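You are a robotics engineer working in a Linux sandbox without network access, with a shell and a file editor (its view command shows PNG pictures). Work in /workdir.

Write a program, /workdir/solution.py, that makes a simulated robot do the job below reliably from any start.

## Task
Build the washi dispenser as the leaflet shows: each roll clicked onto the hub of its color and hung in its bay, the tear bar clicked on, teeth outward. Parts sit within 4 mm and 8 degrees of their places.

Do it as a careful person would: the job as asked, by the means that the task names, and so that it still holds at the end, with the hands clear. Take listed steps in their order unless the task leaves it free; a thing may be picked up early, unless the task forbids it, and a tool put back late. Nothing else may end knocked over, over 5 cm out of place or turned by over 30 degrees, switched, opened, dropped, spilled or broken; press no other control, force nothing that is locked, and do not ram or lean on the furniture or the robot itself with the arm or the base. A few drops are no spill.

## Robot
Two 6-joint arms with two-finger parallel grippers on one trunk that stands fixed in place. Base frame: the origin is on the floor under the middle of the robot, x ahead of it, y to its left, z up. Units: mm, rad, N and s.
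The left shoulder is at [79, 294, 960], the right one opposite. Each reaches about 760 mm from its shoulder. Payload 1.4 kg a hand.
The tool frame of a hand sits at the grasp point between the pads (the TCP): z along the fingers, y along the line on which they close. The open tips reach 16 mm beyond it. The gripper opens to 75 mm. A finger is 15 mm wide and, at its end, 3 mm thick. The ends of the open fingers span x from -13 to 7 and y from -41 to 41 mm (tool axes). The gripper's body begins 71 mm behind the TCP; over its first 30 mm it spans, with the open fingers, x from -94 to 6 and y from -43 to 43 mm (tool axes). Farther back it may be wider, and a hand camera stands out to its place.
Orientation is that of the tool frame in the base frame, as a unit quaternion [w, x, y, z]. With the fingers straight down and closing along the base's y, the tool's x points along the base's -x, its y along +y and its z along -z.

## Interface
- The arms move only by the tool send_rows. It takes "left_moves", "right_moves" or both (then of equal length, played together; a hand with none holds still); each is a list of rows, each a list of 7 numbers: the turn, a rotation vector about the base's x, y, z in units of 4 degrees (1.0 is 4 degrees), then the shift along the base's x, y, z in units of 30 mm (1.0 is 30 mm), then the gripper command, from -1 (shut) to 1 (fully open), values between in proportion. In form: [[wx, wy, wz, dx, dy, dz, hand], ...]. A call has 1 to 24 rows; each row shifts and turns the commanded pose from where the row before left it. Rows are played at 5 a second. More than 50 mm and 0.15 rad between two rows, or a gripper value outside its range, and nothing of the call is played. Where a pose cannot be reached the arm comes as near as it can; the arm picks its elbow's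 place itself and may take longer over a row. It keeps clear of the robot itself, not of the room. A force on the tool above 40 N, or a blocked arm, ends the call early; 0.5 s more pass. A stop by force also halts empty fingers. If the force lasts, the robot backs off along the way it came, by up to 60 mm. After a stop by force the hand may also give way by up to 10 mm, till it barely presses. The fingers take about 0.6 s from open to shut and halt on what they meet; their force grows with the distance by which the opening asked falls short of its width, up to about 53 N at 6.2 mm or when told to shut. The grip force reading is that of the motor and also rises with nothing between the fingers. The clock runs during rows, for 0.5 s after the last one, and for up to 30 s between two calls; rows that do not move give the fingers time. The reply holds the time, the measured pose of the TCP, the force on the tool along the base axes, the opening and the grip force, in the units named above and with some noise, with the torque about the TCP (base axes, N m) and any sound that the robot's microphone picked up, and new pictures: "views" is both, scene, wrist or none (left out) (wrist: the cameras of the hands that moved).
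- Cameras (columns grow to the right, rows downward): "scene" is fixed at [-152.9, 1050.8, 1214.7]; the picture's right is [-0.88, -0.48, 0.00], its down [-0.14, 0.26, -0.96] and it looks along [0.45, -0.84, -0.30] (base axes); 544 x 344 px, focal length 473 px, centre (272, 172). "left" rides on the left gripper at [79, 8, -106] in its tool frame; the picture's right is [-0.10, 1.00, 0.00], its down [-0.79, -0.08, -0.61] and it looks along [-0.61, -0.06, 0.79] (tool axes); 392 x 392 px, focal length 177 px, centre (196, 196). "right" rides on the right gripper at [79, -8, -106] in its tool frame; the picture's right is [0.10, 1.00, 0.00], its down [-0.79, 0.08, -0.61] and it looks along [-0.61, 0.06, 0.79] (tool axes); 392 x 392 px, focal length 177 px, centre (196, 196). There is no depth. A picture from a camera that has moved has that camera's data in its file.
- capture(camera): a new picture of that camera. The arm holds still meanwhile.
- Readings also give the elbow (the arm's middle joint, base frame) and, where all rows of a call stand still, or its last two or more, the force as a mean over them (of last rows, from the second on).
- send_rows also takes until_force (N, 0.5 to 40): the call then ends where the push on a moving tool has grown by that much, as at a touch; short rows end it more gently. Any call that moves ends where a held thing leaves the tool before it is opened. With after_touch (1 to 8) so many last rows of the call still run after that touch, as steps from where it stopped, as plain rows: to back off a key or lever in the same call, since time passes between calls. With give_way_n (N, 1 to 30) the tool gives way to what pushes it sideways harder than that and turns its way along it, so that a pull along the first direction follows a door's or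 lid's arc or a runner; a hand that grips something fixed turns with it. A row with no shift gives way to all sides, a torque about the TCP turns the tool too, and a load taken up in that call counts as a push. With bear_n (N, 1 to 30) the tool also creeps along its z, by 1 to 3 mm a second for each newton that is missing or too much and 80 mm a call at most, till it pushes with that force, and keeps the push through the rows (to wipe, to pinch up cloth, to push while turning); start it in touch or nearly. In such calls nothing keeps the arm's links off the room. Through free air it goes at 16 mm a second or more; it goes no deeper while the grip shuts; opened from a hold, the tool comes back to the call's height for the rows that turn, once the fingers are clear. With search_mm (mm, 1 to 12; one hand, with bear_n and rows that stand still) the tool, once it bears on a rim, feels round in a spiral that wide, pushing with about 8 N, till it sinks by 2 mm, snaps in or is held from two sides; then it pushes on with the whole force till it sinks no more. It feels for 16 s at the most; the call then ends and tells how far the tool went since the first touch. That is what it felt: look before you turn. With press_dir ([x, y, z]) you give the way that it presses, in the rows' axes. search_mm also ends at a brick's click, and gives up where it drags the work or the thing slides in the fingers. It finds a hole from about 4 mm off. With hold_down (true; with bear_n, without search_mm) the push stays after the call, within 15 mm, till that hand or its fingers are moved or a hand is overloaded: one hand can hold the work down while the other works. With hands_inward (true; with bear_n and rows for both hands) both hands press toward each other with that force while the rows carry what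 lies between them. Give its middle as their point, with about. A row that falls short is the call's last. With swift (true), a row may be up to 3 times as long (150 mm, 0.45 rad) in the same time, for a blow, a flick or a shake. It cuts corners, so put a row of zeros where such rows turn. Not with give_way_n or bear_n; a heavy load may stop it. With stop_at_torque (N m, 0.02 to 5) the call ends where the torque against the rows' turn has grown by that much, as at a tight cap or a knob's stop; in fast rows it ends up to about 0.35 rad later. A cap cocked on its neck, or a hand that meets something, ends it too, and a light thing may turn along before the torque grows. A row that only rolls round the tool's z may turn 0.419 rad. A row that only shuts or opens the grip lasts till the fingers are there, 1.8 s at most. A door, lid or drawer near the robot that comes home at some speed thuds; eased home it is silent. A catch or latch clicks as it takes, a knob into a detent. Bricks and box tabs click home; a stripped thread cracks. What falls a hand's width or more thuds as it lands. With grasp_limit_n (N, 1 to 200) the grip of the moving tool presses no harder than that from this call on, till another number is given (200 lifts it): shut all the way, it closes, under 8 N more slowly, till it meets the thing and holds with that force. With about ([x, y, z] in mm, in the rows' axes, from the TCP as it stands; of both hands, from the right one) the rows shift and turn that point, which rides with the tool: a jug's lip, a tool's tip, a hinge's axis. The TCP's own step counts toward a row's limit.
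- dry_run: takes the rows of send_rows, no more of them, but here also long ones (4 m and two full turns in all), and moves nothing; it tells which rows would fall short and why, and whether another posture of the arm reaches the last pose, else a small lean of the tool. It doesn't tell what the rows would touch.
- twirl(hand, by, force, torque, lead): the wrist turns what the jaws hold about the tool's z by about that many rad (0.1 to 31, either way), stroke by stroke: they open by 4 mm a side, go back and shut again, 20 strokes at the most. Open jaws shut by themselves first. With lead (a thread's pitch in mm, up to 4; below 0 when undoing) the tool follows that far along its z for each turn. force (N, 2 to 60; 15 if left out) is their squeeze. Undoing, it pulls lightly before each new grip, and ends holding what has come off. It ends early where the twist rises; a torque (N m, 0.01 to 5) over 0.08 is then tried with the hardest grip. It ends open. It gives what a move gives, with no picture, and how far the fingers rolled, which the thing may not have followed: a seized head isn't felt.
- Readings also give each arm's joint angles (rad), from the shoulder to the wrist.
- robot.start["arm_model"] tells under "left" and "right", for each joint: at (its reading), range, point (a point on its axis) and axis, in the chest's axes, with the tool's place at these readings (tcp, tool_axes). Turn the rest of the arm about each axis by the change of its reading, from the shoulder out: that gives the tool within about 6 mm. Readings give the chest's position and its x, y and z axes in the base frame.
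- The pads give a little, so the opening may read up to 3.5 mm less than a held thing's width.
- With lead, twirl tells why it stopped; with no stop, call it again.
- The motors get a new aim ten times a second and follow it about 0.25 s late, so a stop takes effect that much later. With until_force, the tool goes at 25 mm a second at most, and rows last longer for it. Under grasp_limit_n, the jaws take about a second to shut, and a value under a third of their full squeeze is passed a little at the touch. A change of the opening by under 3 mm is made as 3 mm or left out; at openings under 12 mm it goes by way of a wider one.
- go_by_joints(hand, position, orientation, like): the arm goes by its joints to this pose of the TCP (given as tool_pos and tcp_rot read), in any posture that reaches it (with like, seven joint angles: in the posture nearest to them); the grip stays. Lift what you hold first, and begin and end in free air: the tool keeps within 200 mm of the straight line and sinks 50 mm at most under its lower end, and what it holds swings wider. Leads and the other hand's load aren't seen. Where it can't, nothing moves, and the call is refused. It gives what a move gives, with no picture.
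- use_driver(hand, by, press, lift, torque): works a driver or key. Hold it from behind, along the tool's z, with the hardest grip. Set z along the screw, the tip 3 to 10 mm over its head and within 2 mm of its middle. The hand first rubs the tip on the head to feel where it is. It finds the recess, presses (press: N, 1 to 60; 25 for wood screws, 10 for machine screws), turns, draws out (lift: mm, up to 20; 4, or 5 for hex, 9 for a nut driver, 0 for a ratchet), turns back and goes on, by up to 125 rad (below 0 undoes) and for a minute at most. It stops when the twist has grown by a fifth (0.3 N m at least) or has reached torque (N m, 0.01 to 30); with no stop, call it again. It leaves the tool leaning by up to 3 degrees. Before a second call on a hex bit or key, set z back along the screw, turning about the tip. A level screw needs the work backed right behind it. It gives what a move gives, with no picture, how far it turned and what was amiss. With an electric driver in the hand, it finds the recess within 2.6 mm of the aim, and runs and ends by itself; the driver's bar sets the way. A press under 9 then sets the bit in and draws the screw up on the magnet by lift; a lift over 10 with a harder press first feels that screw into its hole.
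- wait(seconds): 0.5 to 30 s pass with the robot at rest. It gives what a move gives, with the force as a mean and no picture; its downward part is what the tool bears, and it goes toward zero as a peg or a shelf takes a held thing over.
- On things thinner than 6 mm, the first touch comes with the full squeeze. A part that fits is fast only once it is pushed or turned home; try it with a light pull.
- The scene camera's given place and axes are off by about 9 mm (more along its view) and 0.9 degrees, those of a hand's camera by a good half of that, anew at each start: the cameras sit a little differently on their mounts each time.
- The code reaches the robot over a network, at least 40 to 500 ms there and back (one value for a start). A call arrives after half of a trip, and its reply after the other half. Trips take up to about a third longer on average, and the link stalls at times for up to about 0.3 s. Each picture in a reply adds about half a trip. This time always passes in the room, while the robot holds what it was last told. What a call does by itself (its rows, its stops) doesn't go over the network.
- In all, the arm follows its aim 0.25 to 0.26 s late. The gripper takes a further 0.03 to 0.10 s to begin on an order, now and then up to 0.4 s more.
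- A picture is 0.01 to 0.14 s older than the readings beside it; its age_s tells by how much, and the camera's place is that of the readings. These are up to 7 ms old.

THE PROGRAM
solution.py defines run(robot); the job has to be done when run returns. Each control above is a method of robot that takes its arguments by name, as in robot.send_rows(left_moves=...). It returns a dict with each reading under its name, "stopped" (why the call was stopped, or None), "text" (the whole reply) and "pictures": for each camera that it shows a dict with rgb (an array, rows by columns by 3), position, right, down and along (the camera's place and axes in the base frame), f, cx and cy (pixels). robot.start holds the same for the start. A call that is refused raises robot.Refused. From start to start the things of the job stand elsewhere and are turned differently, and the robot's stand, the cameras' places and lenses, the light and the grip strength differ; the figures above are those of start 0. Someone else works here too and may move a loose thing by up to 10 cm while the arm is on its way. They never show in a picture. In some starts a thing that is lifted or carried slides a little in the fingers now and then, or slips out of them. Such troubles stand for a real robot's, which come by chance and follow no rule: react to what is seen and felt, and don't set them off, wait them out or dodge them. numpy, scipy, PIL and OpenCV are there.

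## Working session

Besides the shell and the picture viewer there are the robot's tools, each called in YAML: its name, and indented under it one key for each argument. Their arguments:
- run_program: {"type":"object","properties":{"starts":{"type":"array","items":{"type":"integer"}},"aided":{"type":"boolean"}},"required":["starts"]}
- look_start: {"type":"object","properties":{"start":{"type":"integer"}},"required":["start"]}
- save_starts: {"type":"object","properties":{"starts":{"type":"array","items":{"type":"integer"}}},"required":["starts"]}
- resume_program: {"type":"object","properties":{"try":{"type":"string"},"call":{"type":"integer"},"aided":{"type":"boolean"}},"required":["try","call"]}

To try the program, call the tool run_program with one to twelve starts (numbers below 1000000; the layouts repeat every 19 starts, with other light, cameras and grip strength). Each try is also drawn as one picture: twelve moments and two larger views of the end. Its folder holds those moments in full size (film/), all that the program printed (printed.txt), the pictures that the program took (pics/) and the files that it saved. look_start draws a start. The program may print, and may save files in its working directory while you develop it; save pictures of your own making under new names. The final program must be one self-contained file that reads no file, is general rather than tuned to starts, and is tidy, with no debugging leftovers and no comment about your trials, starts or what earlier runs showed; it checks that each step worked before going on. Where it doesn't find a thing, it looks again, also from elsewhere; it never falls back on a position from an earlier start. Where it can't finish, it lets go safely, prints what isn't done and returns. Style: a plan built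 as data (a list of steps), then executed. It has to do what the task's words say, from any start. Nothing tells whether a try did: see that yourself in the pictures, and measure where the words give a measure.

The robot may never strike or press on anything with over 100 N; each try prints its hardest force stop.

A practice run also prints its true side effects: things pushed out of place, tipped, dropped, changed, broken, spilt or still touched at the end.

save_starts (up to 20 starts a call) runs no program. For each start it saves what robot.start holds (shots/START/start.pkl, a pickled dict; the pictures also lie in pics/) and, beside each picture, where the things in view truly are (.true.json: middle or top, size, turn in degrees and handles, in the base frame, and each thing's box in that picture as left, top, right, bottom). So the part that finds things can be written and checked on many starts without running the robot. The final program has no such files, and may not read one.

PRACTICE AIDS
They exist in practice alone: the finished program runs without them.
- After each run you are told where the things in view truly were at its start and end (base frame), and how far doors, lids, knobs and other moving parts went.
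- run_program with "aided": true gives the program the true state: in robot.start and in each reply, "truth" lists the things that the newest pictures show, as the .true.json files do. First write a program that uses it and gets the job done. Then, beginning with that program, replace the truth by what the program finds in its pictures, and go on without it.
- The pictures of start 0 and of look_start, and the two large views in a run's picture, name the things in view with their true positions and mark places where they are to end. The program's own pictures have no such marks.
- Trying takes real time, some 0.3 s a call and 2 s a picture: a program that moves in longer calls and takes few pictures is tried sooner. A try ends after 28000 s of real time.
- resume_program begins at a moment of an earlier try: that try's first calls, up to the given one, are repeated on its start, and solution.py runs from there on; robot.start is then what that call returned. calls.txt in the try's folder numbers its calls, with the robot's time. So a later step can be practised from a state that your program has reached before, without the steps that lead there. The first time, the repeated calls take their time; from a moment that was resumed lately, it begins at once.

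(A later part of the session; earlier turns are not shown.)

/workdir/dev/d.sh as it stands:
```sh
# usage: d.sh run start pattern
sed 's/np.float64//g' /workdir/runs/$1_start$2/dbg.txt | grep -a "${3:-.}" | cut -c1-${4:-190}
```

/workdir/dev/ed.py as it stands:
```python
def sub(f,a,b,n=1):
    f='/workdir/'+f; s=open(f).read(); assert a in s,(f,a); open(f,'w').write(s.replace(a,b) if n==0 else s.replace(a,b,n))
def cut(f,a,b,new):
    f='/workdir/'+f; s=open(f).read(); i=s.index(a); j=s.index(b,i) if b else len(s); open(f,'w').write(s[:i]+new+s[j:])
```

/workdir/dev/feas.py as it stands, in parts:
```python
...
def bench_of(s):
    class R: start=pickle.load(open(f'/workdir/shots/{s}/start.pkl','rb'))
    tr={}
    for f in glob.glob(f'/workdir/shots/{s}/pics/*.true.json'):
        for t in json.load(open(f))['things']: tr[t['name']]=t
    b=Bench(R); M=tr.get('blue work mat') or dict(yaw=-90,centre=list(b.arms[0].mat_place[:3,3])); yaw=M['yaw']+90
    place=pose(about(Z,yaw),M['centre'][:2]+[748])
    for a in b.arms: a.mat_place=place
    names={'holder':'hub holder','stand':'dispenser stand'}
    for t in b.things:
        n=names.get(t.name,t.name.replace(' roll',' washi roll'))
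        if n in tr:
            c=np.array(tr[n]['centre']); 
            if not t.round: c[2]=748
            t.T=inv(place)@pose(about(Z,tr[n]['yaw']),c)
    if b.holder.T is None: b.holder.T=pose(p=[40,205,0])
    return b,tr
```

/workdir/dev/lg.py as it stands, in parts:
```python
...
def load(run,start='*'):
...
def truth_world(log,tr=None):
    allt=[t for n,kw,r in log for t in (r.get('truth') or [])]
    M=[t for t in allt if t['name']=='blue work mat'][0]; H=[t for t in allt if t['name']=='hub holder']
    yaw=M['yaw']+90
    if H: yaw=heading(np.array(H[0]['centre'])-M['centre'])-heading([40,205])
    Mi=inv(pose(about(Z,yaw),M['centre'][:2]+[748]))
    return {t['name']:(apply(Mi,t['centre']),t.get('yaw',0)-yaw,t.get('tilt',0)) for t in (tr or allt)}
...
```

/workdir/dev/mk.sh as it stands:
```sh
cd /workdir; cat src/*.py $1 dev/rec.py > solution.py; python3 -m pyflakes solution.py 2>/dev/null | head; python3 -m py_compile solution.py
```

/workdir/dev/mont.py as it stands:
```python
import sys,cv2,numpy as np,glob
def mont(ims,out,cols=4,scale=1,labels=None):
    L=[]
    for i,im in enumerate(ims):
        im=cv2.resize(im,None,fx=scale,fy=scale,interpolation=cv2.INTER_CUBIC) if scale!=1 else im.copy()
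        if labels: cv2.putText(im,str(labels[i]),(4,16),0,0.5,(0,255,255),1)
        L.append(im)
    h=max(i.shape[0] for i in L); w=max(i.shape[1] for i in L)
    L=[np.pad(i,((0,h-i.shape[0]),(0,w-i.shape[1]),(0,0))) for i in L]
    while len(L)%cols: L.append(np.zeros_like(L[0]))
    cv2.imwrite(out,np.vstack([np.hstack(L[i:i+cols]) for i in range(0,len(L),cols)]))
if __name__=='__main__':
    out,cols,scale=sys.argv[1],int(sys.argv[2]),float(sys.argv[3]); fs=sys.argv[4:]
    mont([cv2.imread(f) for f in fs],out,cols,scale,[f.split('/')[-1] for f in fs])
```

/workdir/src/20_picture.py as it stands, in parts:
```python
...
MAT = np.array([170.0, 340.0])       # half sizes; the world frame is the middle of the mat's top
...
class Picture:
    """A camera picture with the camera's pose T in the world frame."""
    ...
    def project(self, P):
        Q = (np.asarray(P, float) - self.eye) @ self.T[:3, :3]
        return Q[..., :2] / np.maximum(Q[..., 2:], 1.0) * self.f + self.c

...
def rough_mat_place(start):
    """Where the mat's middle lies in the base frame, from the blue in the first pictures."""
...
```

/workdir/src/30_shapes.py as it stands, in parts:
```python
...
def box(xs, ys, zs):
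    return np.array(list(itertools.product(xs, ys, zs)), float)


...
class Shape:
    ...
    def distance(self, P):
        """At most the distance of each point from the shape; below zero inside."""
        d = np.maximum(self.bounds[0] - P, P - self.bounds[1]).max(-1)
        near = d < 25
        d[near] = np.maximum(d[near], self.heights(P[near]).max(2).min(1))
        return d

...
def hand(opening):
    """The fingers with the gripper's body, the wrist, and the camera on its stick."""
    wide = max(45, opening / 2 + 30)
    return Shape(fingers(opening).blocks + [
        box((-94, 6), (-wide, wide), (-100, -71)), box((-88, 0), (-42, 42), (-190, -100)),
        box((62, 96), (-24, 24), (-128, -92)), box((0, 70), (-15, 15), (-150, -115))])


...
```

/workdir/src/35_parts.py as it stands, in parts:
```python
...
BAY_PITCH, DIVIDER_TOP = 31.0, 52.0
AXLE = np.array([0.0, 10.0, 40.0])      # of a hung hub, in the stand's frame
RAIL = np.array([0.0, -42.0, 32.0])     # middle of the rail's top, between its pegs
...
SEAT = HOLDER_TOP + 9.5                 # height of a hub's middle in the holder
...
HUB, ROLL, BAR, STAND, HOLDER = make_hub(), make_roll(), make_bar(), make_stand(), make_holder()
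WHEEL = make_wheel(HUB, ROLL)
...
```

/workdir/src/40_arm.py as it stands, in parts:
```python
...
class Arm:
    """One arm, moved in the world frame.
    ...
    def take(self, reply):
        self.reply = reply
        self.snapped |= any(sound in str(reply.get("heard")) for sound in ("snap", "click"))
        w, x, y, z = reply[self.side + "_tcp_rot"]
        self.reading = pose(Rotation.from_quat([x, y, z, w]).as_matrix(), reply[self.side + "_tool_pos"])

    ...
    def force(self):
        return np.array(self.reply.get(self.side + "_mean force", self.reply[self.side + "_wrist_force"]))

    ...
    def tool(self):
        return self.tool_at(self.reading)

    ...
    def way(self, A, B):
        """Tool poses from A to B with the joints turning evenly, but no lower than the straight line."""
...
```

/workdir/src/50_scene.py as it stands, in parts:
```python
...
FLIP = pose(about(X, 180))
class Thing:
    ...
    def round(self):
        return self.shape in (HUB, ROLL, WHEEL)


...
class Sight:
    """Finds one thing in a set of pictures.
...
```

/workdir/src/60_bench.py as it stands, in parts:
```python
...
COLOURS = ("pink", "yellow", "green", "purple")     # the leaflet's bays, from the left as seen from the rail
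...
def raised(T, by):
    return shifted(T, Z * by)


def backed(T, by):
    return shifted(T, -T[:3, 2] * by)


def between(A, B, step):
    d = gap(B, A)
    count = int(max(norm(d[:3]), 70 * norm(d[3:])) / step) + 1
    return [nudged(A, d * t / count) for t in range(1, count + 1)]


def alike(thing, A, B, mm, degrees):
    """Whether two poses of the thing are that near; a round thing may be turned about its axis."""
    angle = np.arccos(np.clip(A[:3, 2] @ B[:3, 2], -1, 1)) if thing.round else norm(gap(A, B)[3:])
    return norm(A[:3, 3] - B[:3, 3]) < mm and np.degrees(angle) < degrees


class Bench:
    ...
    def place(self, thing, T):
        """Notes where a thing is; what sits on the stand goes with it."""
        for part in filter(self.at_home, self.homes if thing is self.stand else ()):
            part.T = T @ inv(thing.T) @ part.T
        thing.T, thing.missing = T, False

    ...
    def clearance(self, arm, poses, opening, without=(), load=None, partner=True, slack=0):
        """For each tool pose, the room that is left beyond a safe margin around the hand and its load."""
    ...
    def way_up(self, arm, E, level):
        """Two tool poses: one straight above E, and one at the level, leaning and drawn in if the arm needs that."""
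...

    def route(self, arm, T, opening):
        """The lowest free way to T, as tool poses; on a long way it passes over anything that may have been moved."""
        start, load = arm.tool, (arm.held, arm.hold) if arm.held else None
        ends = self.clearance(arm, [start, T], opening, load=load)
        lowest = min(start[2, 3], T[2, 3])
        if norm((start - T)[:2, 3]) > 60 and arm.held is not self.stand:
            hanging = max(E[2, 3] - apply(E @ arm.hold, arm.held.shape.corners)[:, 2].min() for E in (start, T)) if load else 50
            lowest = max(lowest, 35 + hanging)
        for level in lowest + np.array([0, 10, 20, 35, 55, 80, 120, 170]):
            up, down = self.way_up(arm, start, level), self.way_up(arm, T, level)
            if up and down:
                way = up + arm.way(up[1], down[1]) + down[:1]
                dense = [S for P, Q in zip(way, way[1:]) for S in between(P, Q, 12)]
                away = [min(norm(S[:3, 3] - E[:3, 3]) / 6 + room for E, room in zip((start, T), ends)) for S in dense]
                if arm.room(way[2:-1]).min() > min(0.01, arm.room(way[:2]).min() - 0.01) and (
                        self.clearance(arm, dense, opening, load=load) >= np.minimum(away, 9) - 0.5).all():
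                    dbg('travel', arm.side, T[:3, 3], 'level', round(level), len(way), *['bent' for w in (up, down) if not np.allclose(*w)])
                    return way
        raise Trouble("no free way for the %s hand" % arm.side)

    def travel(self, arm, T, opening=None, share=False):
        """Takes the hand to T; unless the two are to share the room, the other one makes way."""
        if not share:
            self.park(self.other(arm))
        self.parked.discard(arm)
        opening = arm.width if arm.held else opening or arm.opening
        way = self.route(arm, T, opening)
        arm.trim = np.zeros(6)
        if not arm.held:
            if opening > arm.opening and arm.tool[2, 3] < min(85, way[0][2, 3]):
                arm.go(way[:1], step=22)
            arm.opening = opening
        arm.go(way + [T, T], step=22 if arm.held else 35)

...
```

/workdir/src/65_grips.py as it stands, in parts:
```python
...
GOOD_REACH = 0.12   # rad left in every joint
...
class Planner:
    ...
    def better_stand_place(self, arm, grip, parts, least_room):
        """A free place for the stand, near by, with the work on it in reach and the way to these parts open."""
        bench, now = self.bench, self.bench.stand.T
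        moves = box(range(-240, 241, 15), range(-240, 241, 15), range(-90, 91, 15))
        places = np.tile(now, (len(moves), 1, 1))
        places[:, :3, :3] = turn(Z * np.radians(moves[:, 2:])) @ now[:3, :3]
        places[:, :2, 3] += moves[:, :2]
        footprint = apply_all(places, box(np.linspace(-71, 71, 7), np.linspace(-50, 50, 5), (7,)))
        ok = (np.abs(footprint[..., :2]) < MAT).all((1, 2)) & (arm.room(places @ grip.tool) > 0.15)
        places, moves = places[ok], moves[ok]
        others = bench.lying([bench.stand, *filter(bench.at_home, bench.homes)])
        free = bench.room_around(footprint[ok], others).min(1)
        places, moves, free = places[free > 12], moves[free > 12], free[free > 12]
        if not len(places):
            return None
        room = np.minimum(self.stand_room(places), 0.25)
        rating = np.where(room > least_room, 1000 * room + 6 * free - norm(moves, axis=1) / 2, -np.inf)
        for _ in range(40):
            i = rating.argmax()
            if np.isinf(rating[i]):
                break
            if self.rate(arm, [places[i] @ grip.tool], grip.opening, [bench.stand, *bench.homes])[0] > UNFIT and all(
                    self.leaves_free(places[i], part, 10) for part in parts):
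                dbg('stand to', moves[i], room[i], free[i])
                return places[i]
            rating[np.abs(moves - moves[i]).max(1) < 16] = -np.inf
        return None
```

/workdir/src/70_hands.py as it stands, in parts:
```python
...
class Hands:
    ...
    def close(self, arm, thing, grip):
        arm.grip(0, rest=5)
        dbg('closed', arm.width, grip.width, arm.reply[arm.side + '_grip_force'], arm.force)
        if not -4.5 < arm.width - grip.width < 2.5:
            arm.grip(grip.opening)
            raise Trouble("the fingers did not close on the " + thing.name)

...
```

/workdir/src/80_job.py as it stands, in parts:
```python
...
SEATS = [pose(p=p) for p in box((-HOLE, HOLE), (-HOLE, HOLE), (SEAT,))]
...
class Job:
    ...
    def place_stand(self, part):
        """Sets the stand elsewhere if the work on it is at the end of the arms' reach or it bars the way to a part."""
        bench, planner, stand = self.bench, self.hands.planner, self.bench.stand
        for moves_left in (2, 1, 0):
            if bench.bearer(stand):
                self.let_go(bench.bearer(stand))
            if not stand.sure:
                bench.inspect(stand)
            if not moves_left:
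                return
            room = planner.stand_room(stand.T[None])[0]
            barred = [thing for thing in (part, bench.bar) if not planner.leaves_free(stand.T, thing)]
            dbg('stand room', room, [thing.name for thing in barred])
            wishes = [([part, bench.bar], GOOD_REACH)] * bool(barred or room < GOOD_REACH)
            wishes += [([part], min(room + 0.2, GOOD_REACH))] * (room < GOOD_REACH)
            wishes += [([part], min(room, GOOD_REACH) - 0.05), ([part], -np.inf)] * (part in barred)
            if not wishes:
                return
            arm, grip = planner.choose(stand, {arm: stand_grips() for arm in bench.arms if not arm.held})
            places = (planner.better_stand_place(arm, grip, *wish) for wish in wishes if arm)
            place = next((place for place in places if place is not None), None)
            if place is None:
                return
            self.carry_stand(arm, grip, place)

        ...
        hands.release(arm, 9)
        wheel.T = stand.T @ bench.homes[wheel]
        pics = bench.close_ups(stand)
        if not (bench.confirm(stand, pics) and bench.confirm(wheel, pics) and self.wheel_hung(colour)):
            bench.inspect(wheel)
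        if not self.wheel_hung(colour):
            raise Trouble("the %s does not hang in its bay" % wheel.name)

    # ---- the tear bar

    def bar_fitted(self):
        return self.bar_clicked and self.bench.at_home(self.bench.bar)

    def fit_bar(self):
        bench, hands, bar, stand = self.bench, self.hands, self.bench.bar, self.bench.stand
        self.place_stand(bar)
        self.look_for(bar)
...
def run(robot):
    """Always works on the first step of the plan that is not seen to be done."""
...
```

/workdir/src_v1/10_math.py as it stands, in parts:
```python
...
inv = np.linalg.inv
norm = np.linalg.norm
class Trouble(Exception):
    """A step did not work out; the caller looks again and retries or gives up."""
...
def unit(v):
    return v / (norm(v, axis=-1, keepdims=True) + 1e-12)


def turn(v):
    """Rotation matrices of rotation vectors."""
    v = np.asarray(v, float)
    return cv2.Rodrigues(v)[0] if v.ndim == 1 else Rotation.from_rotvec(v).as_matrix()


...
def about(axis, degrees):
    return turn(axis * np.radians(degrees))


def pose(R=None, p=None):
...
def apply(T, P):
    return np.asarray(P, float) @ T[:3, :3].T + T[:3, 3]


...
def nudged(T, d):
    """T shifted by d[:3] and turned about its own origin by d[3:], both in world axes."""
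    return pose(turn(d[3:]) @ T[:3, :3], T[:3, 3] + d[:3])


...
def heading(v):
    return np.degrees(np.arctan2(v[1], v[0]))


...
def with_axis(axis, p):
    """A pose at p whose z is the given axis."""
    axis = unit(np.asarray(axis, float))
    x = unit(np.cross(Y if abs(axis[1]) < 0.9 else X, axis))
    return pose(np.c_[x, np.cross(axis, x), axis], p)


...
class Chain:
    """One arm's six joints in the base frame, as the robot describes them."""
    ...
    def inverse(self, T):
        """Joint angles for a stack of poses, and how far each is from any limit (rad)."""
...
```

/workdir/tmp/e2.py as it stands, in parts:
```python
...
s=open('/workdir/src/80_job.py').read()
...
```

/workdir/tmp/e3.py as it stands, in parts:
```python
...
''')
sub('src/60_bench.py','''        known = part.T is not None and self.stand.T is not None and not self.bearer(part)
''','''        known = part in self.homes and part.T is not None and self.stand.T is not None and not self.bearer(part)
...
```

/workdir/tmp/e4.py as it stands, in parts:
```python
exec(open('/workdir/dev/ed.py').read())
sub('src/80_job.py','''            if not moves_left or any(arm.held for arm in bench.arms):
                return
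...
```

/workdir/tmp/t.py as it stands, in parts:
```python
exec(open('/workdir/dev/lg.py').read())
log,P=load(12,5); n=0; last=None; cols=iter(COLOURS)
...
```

```bash
cd /workdir; cat > tmp/e5.py <<'EOF'
exec(open('/workdir/dev/ed.py').read())
cut('src/80_job.py','''            wishes = [([part, bench.bar]''','''            if not wishes:''','''            wishes = [(parts, least_room) for wanted, parts, least_room in (
                (barred or room < GOOD_REACH, [part, bench.bar], GOOD_REACH),
                (room < GOOD_REACH, [part], min(room + 0.2, GOOD_REACH)),
                (part in barred, [part], min(room, GOOD_REACH) - 0.05),
                (part in barred, [part], -np.inf)) if wanted]
''')
EOF
python3 tmp/e5.py
cat > dev/mock.py <<'EOF'
# kinematic stand-in for the robot with perfect perception: tests the planning logic only
import os; os.environ['OMP_NUM_THREADS']='1'; os.environ['OPENBLAS_NUM_THREADS']='1'
exec(open('/workdir/dev/lg.py').read())
cv2.setNumThreads(1)
import json,time,traceback,io,contextlib
OUT=[]
def dbg(*a): OUT.append('c%d '%W.calls+' '.join(map(str,a)).replace('np.float64',''))
def truth_of(s):
    tr={}
    for f in glob.glob(f'/workdir/shots/{s}/pics/*.true.json'):
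        for t in json.load(open(f))['things']: tr[t['name']]=t
    return tr
class Obj:
    def __init__(s,name,colour,shape,T): s.name,s.colour,s.shape,s.T=name,colour,shape,T; s.on=None
class World:
    class Refused(Exception): pass
    def __init__(s,layout,seed,jitter=0,moves=0,slides=0,drops=0):
        s.rng=rng=np.random.default_rng(seed); s.start=pickle.load(open(f'/workdir/shots/{layout}/start.pkl','rb')); tr=truth_of(layout)
        M=tr.get('blue work mat') or dict(yaw=-90,centre=list(rough_mat_place(s.start)))
        s.place=pose(about(Z,M['yaw']+90),list(M['centre'][:2])+[748]); s.calls=0; s.hits=[]; s.events=[]
        s.objs=[Obj('holder','wood',HOLDER,pose(p=[40,205,0]))]; todo=[]
        for name,tn,colour,shape,area in [('stand','dispenser stand','wood',STAND,((-50,80),(-60,60))),('tear bar','tear bar','red',BAR,((120,150),(-220,0)))]+[(c+' hub',c+' hub',c,HUB,((-120,100),(50,320))) for c in COLOURS]+[(c+' roll',c+' washi roll',c,ROLL,((-130,100),(-310,50))) for c in COLOURS]:
            o=Obj(name,colour,shape,None)
            if tn in tr and not jitter:
                c=np.array(tr[tn]['centre']); 
                if shape in (STAND,BAR): c[2]=748
                o.T=inv(s.place)@pose(about(Z,tr[tn]['yaw']),c); s.objs.append(o)
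                if shape is HUB: o.T[2,3]=max(o.T[2,3],14.5)
            else: todo.append((o,area))
        for o,area in todo:
            while True:
                yaw=rng.choice([-90,90])+rng.uniform(-12,12) if o.shape is BAR else rng.uniform(-180,180)
                o.T=pose(about(Z,yaw),[rng.uniform(*area[0]),rng.uniform(*area[1]),-o.shape.bounds[0,2]])
                if s.free(o,o.T,20): break
            if o.shape is HUB and rng.random()<.3: o.T=s.tilted(o.T)
            s.objs.append(o)
        s.cmd={}; s.tool={}; s.open={}; s.held={}; s.chain={}
        for side in ('left','right'):
            w,x,y,z=s.start[side+'_tcp_rot']; s.cmd[side]=s.tool[side]=pose(Rotation.from_quat([x,y,z,w]).as_matrix(),s.start[side+'_tool_pos']); s.open[side]=75.; s.held[side]=None; s.chain[side]=Chain(s.start,side)
        s.when={k:set(rng.integers(25,450,n)) for k,n in (('move',moves),('slide',slides),('drop',drops))}; s.due=[]
    def tilted(s,T):
        R=about(Z,s.rng.uniform(0,360))@about(Y,18); return pose(R,[*T[:2,3],-(HUB.corners@R.T)[:,2].min()])
    def free(s,o,T,gap_):
        P=apply(T,o.shape.skin)
        return (np.abs(P[:,:2])<MAT).all() and all(q.shape.distance(apply(inv(q.T),P)).min()>gap_ and o.shape.distance(apply(inv(T)@q.T,q.shape.skin)).min()>gap_ for q in s.objs if q is not o and not q.on)
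    def get(s,thing): return next((o for o in s.objs if o.colour==thing.colour and (o.shape is thing.shape or {o.shape,thing.shape}=={HUB,WHEEL} and thing.shape is HUB and 0)),None)
    def put(s,o,T):
        for q in s.objs:
            if q.on is o: q.T=T@inv(o.T)@q.T
        o.T=T
    def home(s,o):
        st=s.objs[[q.name for q in s.objs].index('stand')]
        return st,st.T@(pose(p=RAIL) if o.shape is BAR else pose(about(Y,90),AXLE+X*BAY_PITCH*(COLOURS.index(o.colour)-1.5)))
    def support(s,o,T):
        "lowest z of the origin, and what it rests on"
        H=s.objs[0]
        if o.shape in (HUB,WHEEL) and T[2,2]>.98 and any(norm((H.T@k)[:2,3]-T[:2,3])<1.5 for k in SEATS): return SEAT,H
        if o.shape is ROLL:
            for q in s.objs:
                if q.shape is HUB and norm(q.T[:2,3]-T[:2,3])<2 and abs(T[2,2])>.99: return q.T[2,3],q
        if o.shape in (BAR,WHEEL):
            st,Hm=s.home(o)
            if norm(Hm[:2,3]-T[:2,3])<2.5 and abs(Hm[:3,2]@T[:3,2])>.99: return Hm[2,3],st
        return T[2,3]-apply(T,o.shape.corners)[:,2].min(),None
    def rest(s,o):
        z,on=s.support(o,o.T); T=o.T.copy()
        if T[2,3]-z>13: s.hits.append(f'c{s.calls} {o.name} let go {T[2,3]-z:.0f} high')
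        T[2,3]=z
        if on is None and T[2,2]>.9: T=pose(about(Z,heading(T[:3,0])),[*T[:2,3],-o.shape.bounds[0,2]])
        if on and on.shape is STAND: T[:3,3]=s.home(o)[1][:3,3]; o.on=on
        s.put(o,T)
    def close(s,side,T):
        for o in s.objs:
            P=apply(inv(T)@o.T,o.shape.skin); m=None
            G=box(np.arange(-16,6,2.),np.arange(-s.open[side]/2,s.open[side]/2+.1,.5),np.arange(-6,16.1,2)); G=G[G[:,0]>-7-(16-G[:,2])*.9]
            inside=G[o.shape.distance(apply(inv(o.T)@T,G))<0]
            if len(inside) and o.shape is not HOLDER:
                hold=inv(T)@o.T
                if o.shape is BAR:
                    a=np.arcsin(np.clip(hold[1,0],-1,1)); up=hold[:3,2]; c=inside.mean(0)
                    R=min((turn(up*k*a) for k in (1,-1)),key=lambda R:abs((R@hold[:3,0])[1])); hold=pose(R,c-R@c)@hold
                    inside=G[o.shape.distance(apply(inv(hold),G))<0]
                hold[1,3]-=(inside[:,1].max()+inside[:,1].min())/2
                other='left' if side=='right' else 'right'
                s.held[side]=(o,hold); s.open[side]=max(np.ptp(inside[:,1])-.7,6.1); o.on=None; return
        s.open[side]=0.
    def event(s,side):
        for k in s.when:
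            if s.calls in s.when[k]: s.due.append(k)
        h=s.held[side]; rng=s.rng
        for k in list(s.due):
            if k=='move' and s.tool[side][2,3]>748+70:
                c=[o for o in s.objs[1:] if not o.on and not any(v and v[0] is o for v in s.held.values()) and o.T[2,3]<17]
                if not c: continue
                o=min(c,key=lambda o:norm(apply(s.place,o.T[:3,3])-s.tool[side][:3,3])*rng.uniform(.5,2))
                for _ in range(50):
                    a=rng.uniform(0,7); T=nudged(o.T,np.r_[np.array([np.cos(a),np.sin(a),0])*rng.uniform(40,100),0,0,rng.uniform(-.3,.3)])
                    if s.free(o,T,15) and all(hand(75).distance(apply(inv(t)@s.place@T,o.shape.skin)).min()>24 for t in s.tool.values()): s.put(o,T); s.events.append(f'c{s.calls} move {o.name}'); dbg('EVENT',s.events[-1]); break
                s.due.remove(k)
            elif k!='move' and h and sum(bool(v) for v in s.held.values())==1 and apply(h[0].T,h[0].shape.corners)[:,2].min()>12 and s.support(h[0],h[0].T)[1] is None:
                o=h[0]; s.due.remove(k); s.events.append(f'c{s.calls} {k} {o.name}')
                if k=='slide':
                    d=-s.tool[side][2,:3]*[1,0,1]*rng.uniform(2,5); s.held[side]=(o,nudged(h[1],np.r_[d,0,rng.uniform(-.12,.12)*(o.shape is not STAND),0]))
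                else:
                    for n in range(500):
                        R=about(Z,heading(o.T[:3,0])+rng.normal()*10); how=''
                        if o.shape in (HUB,WHEEL,ROLL): t=rng.choice({HUB:[0,18,18,75,155],WHEEL:[0,15,90,165],ROLL:[0,0,90]}[o.shape]); R=about(Z,rng.uniform(0,360))@about(Y,t); how=t
                        T=pose(R,[*(o.T[:2,3]+rng.normal(size=2)*(15+n/3)),-(o.shape.corners@R.T)[:,2].min()])
                        if s.free(o,T,2): break
                    s.put(o,T); s.held[side]=None; s.open[side]=0.; s.events[-1]+=f' {how}'; dbg('EVENT',s.events[-1]); return 'the held thing left the tool'
                dbg('EVENT',s.events[-1])
    def send_rows(s,views=None,until_force=None,**kw):
        (key,rows),=kw.items(); side=key.split('_')[0]; other='left' if side=='right' else 'right'; s.calls+=1; reply={'stopped':None,'time_s':s.calls}
        assert 1<=len(rows)<=24
        for r in rows:
            d=np.r_[np.array(r[3:6])*30,np.radians(np.array(r[:3])*4)]; assert norm(d[:3])<=50 and norm(d[3:])<=.15
            C=nudged(s.cmd[side],d); want=(r[6]+1)*37.5
            q,room=s.chain[side].inverse(C[None]); lim=np.minimum(q-s.chain[side].limits[:,0],s.chain[side].limits[:,1]-q).min()
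            if lim<-.02 or room[0]<-.2: reply[side+' hand out of reach']='%.2f %.2f'%(lim,room[0]); s.hits.append(f'c{s.calls} reach'); s.cmd[side]=s.tool[side]; break
            s.cmd[side]=C; T=inv(s.place)@C; h=s.held[side]; on=None
            if h and want>s.open[side]+1:
                s.held[side]=None
                if not (s.held[other] and s.held[other][0] is h[0]): s.rest(h[0])
                h=None
            if not h:
                if want==0 and s.open[side]>0: s.close(side,T); h=s.held[side]
                else: s.open[side]=want
            if h:
                o=h[0]; z,on=s.support(o,T@h[1]); deep=z-(T@h[1])[2,3]; T=raised(T,max(0,deep)); s.put(o,T@h[1])
                if deep>7 and on and o.shape is ROLL: s.objs.remove(o); on.shape=WHEEL; s.held[side]=h=(on,inv(T)@on.T); reply['heard']='snap'; on=s.objs[0]
                if deep>7 and on and o.shape is BAR and not getattr(s,'clicked',0): s.clicked=1; reply['heard']='snap'
            s.tool[side]=s.place@T
            for pts,mine in [(apply(T,hand(round(s.open[side])).skin),0)]+([(apply(h[0].T,h[0].shape.skin),1)] if h else []):
                if not mine and pts[:,2].min()<-2: s.hits.append(f'c{s.calls} table')
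                for o in s.objs:
                    if h and (o is h[0] or o.on is h[0] or mine and (o is on or o.on and on is o.on) or o is on and on.shape is HUB) or norm(o.T[:3,3]-T[:3,3])>260: continue
                    dd=o.shape.distance(apply(inv(o.T),pts)).min()
                    if dd<-2: s.hits.append(f'c{s.calls} {"load" if mine else "hand"}-{o.name} {dd:.0f}')
                if not mine and hand(round(s.open[other])).distance(apply(inv(s.tool[other])@s.place,pts)).min()<-1: s.hits.append(f'c{s.calls} hands')
        else: reply['stopped']=s.event(side)
        for a in s.tool:
            x,y,z,w=Rotation.from_matrix(s.tool[a][:3,:3]).as_quat(); reply.update({a+'_tcp_rot':[w,x,y,z],a+'_tool_pos':s.tool[a][:3,3],a+'_width':s.open[a],a+'_wrist_force':[0,0,0],a+'_grip_force':0})
        if reply['stopped']: s.cmd[side]=s.tool[side]
        return reply
    def done(s):
        return all(o.on and o.on.shape is STAND and norm(s.home(o)[1][:3,3]-o.T[:3,3])<3 for o in s.objs[1:] if o.shape is not STAND) and len(s.objs)==7 and getattr(s,'clicked',0) and not any(s.held.values())
BLANK=dict(rgb=np.zeros((4,4,3),np.uint8),f=177,cx=196,cy=196)
def look(arm,data=None):
    W.calls+=1; pic=Picture(BLANK,arm.tool@arm.mount,arm); pic.size=np.array([392,392]); pic.located=True; pic.world=pic.T; return pic
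Arm.look=look
def seen(sg,like=None):
    o=W.get(sg.thing)
    for pic in sg.pics if o else ():
        T=pic.T@inv(pic.world)@o.T; uv=pic.project(T[:3,3])
        if pic.inside(uv,-20) and uv[1]<270 and 0<(T[:3,3]-pic.eye)@pic.T[:3,2]<450:
            if sg.thing.round:
                if like is None: like=with_axis(T[:3,2],T[:3,3]) if T[2,2]<.9999 else pose()
                if o.shape is ROLL and like[:3,2]@T[:3,2]<0: T=T@FLIP
                a=np.cross(like[:3,2],T[:3,2]); T=pose(turn(unit(a)*np.arctan2(norm(a),like[:3,2]@T[:3,2]))@like[:3,:3],T[:3,3])
            if T[2,2]>.9999 and np.allclose(pic.T,pic.world): T=pose(about(Z,heading(T[:3,0])),T[:3,3])
            return T
def refine(sg,T,doubt,*a,**k):
    S=seen(sg,T); return (S,.8) if S is not None and alike(sg.thing,S,T,6,12) else (T,0.)
def search(sg):
    S=seen(sg); return (S,.8) if S is not None else (None,0.)
def overlap(sg,T):
    o=W.get(sg.thing); return .9 if o and norm(o.T[:3,3]-T[:3,3])<10 else 0.
Sight.refine,Sight.search,Sight.overlap=refine,search,overlap
def find_mount(pics,nominal): return nominal,1
_rough=rough_mat_place; _bi=Bench.__init__
def binit(b,robot):
    global B; _bi(b,robot); B=b
    for a in b.arms: a.mat_place=W.place
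Bench.__init__=binit
def trial(layout,seed=0,**kw):
    global W; del OUT[:]; W=World(layout,seed,**kw); t=time.time(); err=''
    with contextlib.redirect_stdout(io.StringIO()):
        try: run(W)
        except Exception: err=traceback.format_exc(); OUT.append(err); err=err[-400:]
    open(f'/workdir/tmp/mock/{layout}_{seed}.txt','w').write('\n'.join(OUT))
    tr=Counter(l.split('TROUBLE ')[1] for l in OUT if 'TROUBLE' in l); hits=list({h.split(' ',1)[1].rsplit(' -',1)[0]:h for h in W.hits}.values())
    return ' '.join(map(str,[layout,seed,'OK' if W.done() else 'FAIL',W.calls,'%ds'%(time.time()-t),'st%d'%sum('stand to' in l for l in OUT),*[x for x in (W.events,dict(tr),hits[:4],err) if x]]))
if __name__=='__main__':
    os.makedirs('/workdir/tmp/mock',exist_ok=True)
    jobs=eval(sys.argv[1]); kw=eval('dict(%s)'%(sys.argv[2] if len(sys.argv)>2 else ''))
    def one(j): return trial(j%19,j,**kw)
    import multiprocessing as mp
    with mp.Pool(2) as pool:
        for r in pool.imap(one,jobs): print(r,flush=True)
EOF
time python3 dev/mock.py "[5,1]"
```

```text
5 5 OK 475 29s st0 {'the fingers did not close on the tear bar': 2} ['c37 load-holder -3']
1 1 OK 543 27s st1 ['c389 load-holder -3']
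real	0m30.383s
user	0m57.308s
sys	0m0.289s
```

```bash
cd /workdir; grep -a "tear bar\|closed" tmp/mock/5_5.txt | tail -22 | cut -c1-170; grep -a -A12 "STEP click the tear" runs/012_start5/dbg.txt runs/013_start0/dbg.txt | grep -a "closed\|choose" | cut -c1-220
```

```text
c424 choose tear bar -0.08 ('right', 0.1, 17.2, 34.2, array([ 0.17,  0.  , -0.98]), array([-2.89, -1.6 , 18.1 ]))
c424 choose tear bar -0.08 ('right', 0.1, 17.2, 34.2, array([ 0.17,  0.  , -0.98]), array([-2.89, -1.6 , 18.1 ]))
c430 search tear bar [ 112.02 -109.21   -0.  ] [0.05 1.   0.  ] 0.8
c430 ready tear bar [('left', [2.9, 1.6, 1.6, 2.2, 0.9, 0.9, 1.5, 2.8]), ('right', [1.6, 1.6, 2.2, 1.7, 0.9, 0.9, 1.5, 2.8])]
c430 choose tear bar -1.81 ('right', (0.9), 17.2, 34.2, array([ 0.,  0., -1.]), array([ 1. , -1.6, 17.3]))
c432 confirm tear bar [ 112.02 -109.21    0.  ] moved [0. 0. 0. 0. 0. 0.] 0.8
c436 closed 11.3 17.2 0 [0 0 0]
c437 TROUBLE the fingers did not close on the tear bar
c440 STEP click the tear bar on 438
c440 choose tear bar -0.08 ('right', 0.1, 17.2, 34.2, array([ 0.17,  0.  , -0.98]), array([-2.89, -1.6 , 18.1 ]))
c440 choose tear bar -0.08 ('right', 0.1, 17.2, 34.2, array([ 0.17,  0.  , -0.98]), array([-2.89, -1.6 , 18.1 ]))
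c446 search tear bar [ 114.12 -109.32    0.  ] [0.05 1.   0.  ] 0.8
c446 ready tear bar [('left', [2.9, 1.6, 1.6, 2.2, 0.9, 0.9, 1.5, 2.8]), ('right', [1.6, 1.6, 2.2, 1.7, 0.9, 0.9, 1.5, 2.8])]
c446 choose tear bar -1.12 ('right', (1.7), 17.2, 34.2, array([ 0.17, -0.  , -0.98]), array([-0.93, -1.6 , 18.45]))
c448 confirm tear bar [ 114.12 -109.32   -0.  ] moved [ 0. -0. -0.  0.  0.  0.] 0.8
c452 closed 15.8 17.2 0 [0 0 0]
c454 feel tear bar [-2.29 -1.75 18.33] [-0.   -0.15  0.   -0.   -0.    0.  ] 0.8 15.8
c454 goal tear bar -1.31 [  0. -42.  32.] tool z [ 0.01 -0.17 -0.98]
c458 feel tear bar [-2.29 -1.75 18.33] [ 0.  0.  0.  0.  0. -0.] 0.8 15.8
c460 feel tear bar [-2.29 -1.75 18.33] [-0.  0.  0. -0. -0.  0.] 0.8 15.8
c473 confirm tear bar [-23.34 -34.61  32.  ] moved [ 0. -0. -0.  0.  0. -0.] 0.8
c473 final tear bar [0. 0. 0.] True
runs/012_start5/dbg.txt-c563 choose tear bar -2.43 ('right', np.float64(0.9), 17.2, 34.2, array([ 0.,  0., -1.]), array([ 1. , -1.6, 17.3]))
runs/012_start5/dbg.txt-c570 closed 16.4 17.2 52.1 [-0.09  0.45  1.36]
runs/013_start0/dbg.txt-c629 choose tear bar -7.45 ('right', 7.3, 17.2, 47.7, array([-0.58,  0.16, -0.8 ]), array([32.17, -3.52, 17.69]))
runs/013_start0/dbg.txt-c641 closed 16.6 17.2 48.7 [ 1.9  -0.03  0.89]
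```

```bash
cd /workdir; sed -i 's/np.arange(-6,16.1,2))/np.arange(-6,16.1,.7))/; s/if h and (o is h\[0\] or o.on is h\[0\]/if h and (o is h[0] or mine and o.shape is HOLDER and h[0].shape in (HUB,WHEEL) and h[0].T[2,3]>13 or o.on is h[0]/' dev/mock.py; time python3 dev/mock.py "range(19)"
```

```text
0 0 OK 536 32s st2
1 1 OK 543 30s st1
2 2 OK 521 26s st1
3 3 OK 457 28s st0 {'no free way for the left hand': 1}
4 4 OK 437 25s st0
5 5 OK 443 27s st0
6 6 OK 467 28s st0 ['c181 hands']
7 7 OK 443 28s st0
8 8 OK 507 28s st0
9 9 OK 446 26s st0
10 10 OK 505 29s st1 ['c130 hands']
11 11 OK 505 27s st0
12 12 OK 458 27s st0 ['c298 hands']
13 13 OK 462 28s st0 ['c399 hands']
14 14 OK 491 29s st0
15 15 OK 496 30s st0 ['c321 hands']
16 16 OK 465 25s st0 ['c289 hands']
17 17 OK 458 22s st0
18 18 OK 447 27s st1
real	4m40.416s
user	8m44.925s
sys	0m0.842s
```

```bash
cd /workdir; grep -a -B6 -A6 "TROUBLE" tmp/mock/3_3.txt | cut -c1-200; grep -a "^c17[5-9]\|^c18[0-3]" tmp/mock/6_6.txt | cut -c1-200;  grep -a "^c12[4-9]\|^c13[0-3]" tmp/mock/10_10.txt | cut -c1-200
```

```text
c83 stand room 0.6391174361472014 []
c83 ready pink roll on its hub [('left', [2.2, 3.9]), ('right', [2.2, 3.9])]
c83 rest pink roll on its hub -50 False
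c83 pass 14 840 -3.11 [  -7.05 -102.24   55.03] axis [ 0.35 -0.29  0.89] giver [-0.1   0.07 -0.99] taker [ 0.67 -0.59 -0.46]
c83 travel right [  -6.04 -102.9    67.66] level 100 22
c86 feel pink roll on its hub [-0.39  0.   12.68] [ 0.  0. -0.  0.  0.  0.] 0.8 43.3
c86 TROUBLE no free way for the left hand
c89 STEP hang the pink roll in its bay 87
c89 choose tear bar -1.93 ('right', 1.9, 17.2, 34.2, array([ 0.5 ,  0.  , -0.87]), array([-6.37, -1.6 , 18.16]))
c89 stand room 0.6391174361472014 []
c89 ready pink roll on its hub [('left', [2.2, 3.9]), ('right', [2.2, 3.9])]
c89 rest pink roll on its hub -50 False
c89 pass 14 840 -3.12 [-70.76  63.16  55.86] axis [-0.41 -0.46  0.79] giver [ 0.43  0.71 -0.56] taker [-0.14 -0.83 -0.55]
c175 feel yellow roll on its hub [-0.39 -0.   12.68] [0. 0. 0. 0. 0. 0.] 0.8 42.3
c175 STEP hang the yellow roll in its bay 146
c175 choose tear bar -0.08 ('right', 0.1, 17.2, 34.2, array([ 0.17,  0.  , -0.98]), array([-2.89, -1.6 , 18.1 ]))
c175 stand room 0.859667190333272 []
c175 ready yellow roll on its hub [('left', [3.4]), ('right', [1.4, 3.1])]
c175 rest yellow roll on its hub -50 False
c175 pass 6 360 -4.29 [   8.65 -124.28   55.89] axis [ 0.31 -0.43  0.85] giver [-0.06  0.22 -0.97] taker [ 0.82 -0.33 -0.46]
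c175 travel right [   9.11 -126.82   68.32] level 100 22
c178 feel yellow roll on its hub [-0.39 -0.   12.68] [-0.  0. -0.  0.  0.  0.] 0.8 42.3
c178 travel left [ -50.33 -101.93   88.51] level 259 46
c182 offered True [-0. -0.  0.  0.  0.  0.] 0.8
c126 feel pink roll on its hub [-0.85 -0.   11.83] [ 0. -0.  0.  0.  0.  0.] 0.8 43.3
c126 STEP hang the pink roll in its bay 125
c126 choose tear bar -6.7 ('right', 5.7, 17.2, 47.7, array([ 0.48, -0.13, -0.87]), array([-6.15,  0.05, 18.16]))
c126 stand room 0.26372958580833705 []
c126 ready pink roll on its hub [('left', [3.2]), ('right', [4.3, 2.5, 4.1])]
c126 rest pink roll on its hub -50 False
c126 pass 18 984 -3.41 [-61.57 125.86  57.08] axis [0.29 0.56 0.78] giver [-0.17 -0.47 -0.87] taker [ 0.69  0.44 -0.58]
c126 travel left [-60.18 130.99  67.68] level 65 13
c128 feel pink roll on its hub [-0.85 -0.   11.83] [-0.  0. -0.  0.  0.  0.] 0.8 43.3
c128 travel right [-109.83   93.93   98.23] level 268 37
c131 offered True [-0. -0.  0.  0.  0.  0.] 0.8
c133 offered True [0. 0. 0. 0. 0. 0.] 0.8
```

```bash
cd /workdir; cat > tmp/e6.py <<'EOF'
exec(open('/workdir/dev/ed.py').read())
cut('src/60_bench.py','    def route(','    def travel(','''    def passable(self, arm, way, opening, ends, without=()):
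        """Whether the arm reaches all of a way, with ever more room around the hand away from its two ends."""
        load = (arm.held, arm.hold) if arm.held else None
        dense = [S for P, Q in zip(way, way[1:]) for S in between(P, Q, 12)]
        if arm.room(dense).min() < min(0.01, arm.room(ends).min() - 0.01):
            return False
        rooms = self.clearance(arm, ends, opening, load=load)
        needed = [min(norm(S[:3, 3] - E[:3, 3]) / 6 + room for E, room in zip(ends, rooms)) for S in dense]
        return (self.clearance(arm, dense, opening, without, load) >= np.minimum(needed, 9) - 0.5).all()

    def route(self, arm, T, opening):
        """The lowest free way to T, as tool poses; on a long way it passes over any small part that may have been moved."""
        ends = [arm.tool, T]
        lowest = min(E[2, 3] for E in ends)
        if norm((ends[0] - T)[:2, 3]) > 60 and arm.held is not self.stand:
            depths = [E[2, 3] - apply(E @ arm.hold, arm.held.shape.corners)[:, 2].min() for E in ends] if arm.held else [50]
            lowest = max(lowest, 35 + max(depths))
        crowded = [norm((E - self.other(arm).tool)[:3, 3]) < 150 for E in ends]
        for more, back in itertools.product((0, 10, 20, 35, 55, 80, 120, 170), (0, 50, 100) if any(crowded) else (0,)):
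            A, B = (backed(E, back * near) for E, near in zip(ends, crowded))
            up, down = self.way_up(arm, A, lowest + more), self.way_up(arm, B, lowest + more)
            if up and down:
                across = up + arm.way(up[1], down[1]) + down[:1]
                if self.passable(arm, across, opening, ends) and all(
                        self.passable(arm, way, opening, ends, self.things) for way in ([ends[0], A, up[0]], [down[0], B, T])):
                    dbg('travel', arm.side, T[:3, 3], 'level', round(lowest + more), len(across), back, *['bent' for w in (up, down) if not np.allclose(*w)])
                    return [A] * bool(back) + across + [B] * bool(back)
        raise Trouble("no free way for the %s hand" % arm.side)

''')
EOF
python3 tmp/e6.py; time python3 dev/mock.py "[3,6,10,12,13,15]"
```

```text
3 3 OK 452 31s st0
6 6 OK 467 32s st0
10 10 OK 504 32s st1
12 12 OK 458 29s st0
13 13 OK 462 33s st0
15 15 OK 496 38s st0
real	1m43.105s
user	3m4.829s
sys	0m0.693s
```

```bash
cd /workdir; sh dev/mk.sh dev/none.py; (nohup python3 dev/mock.py "range(100,140)" "jitter=1,moves=2,slides=2,drops=1" > tmp/mock1.txt 2>&1 &)
```

```text
(no output)
```

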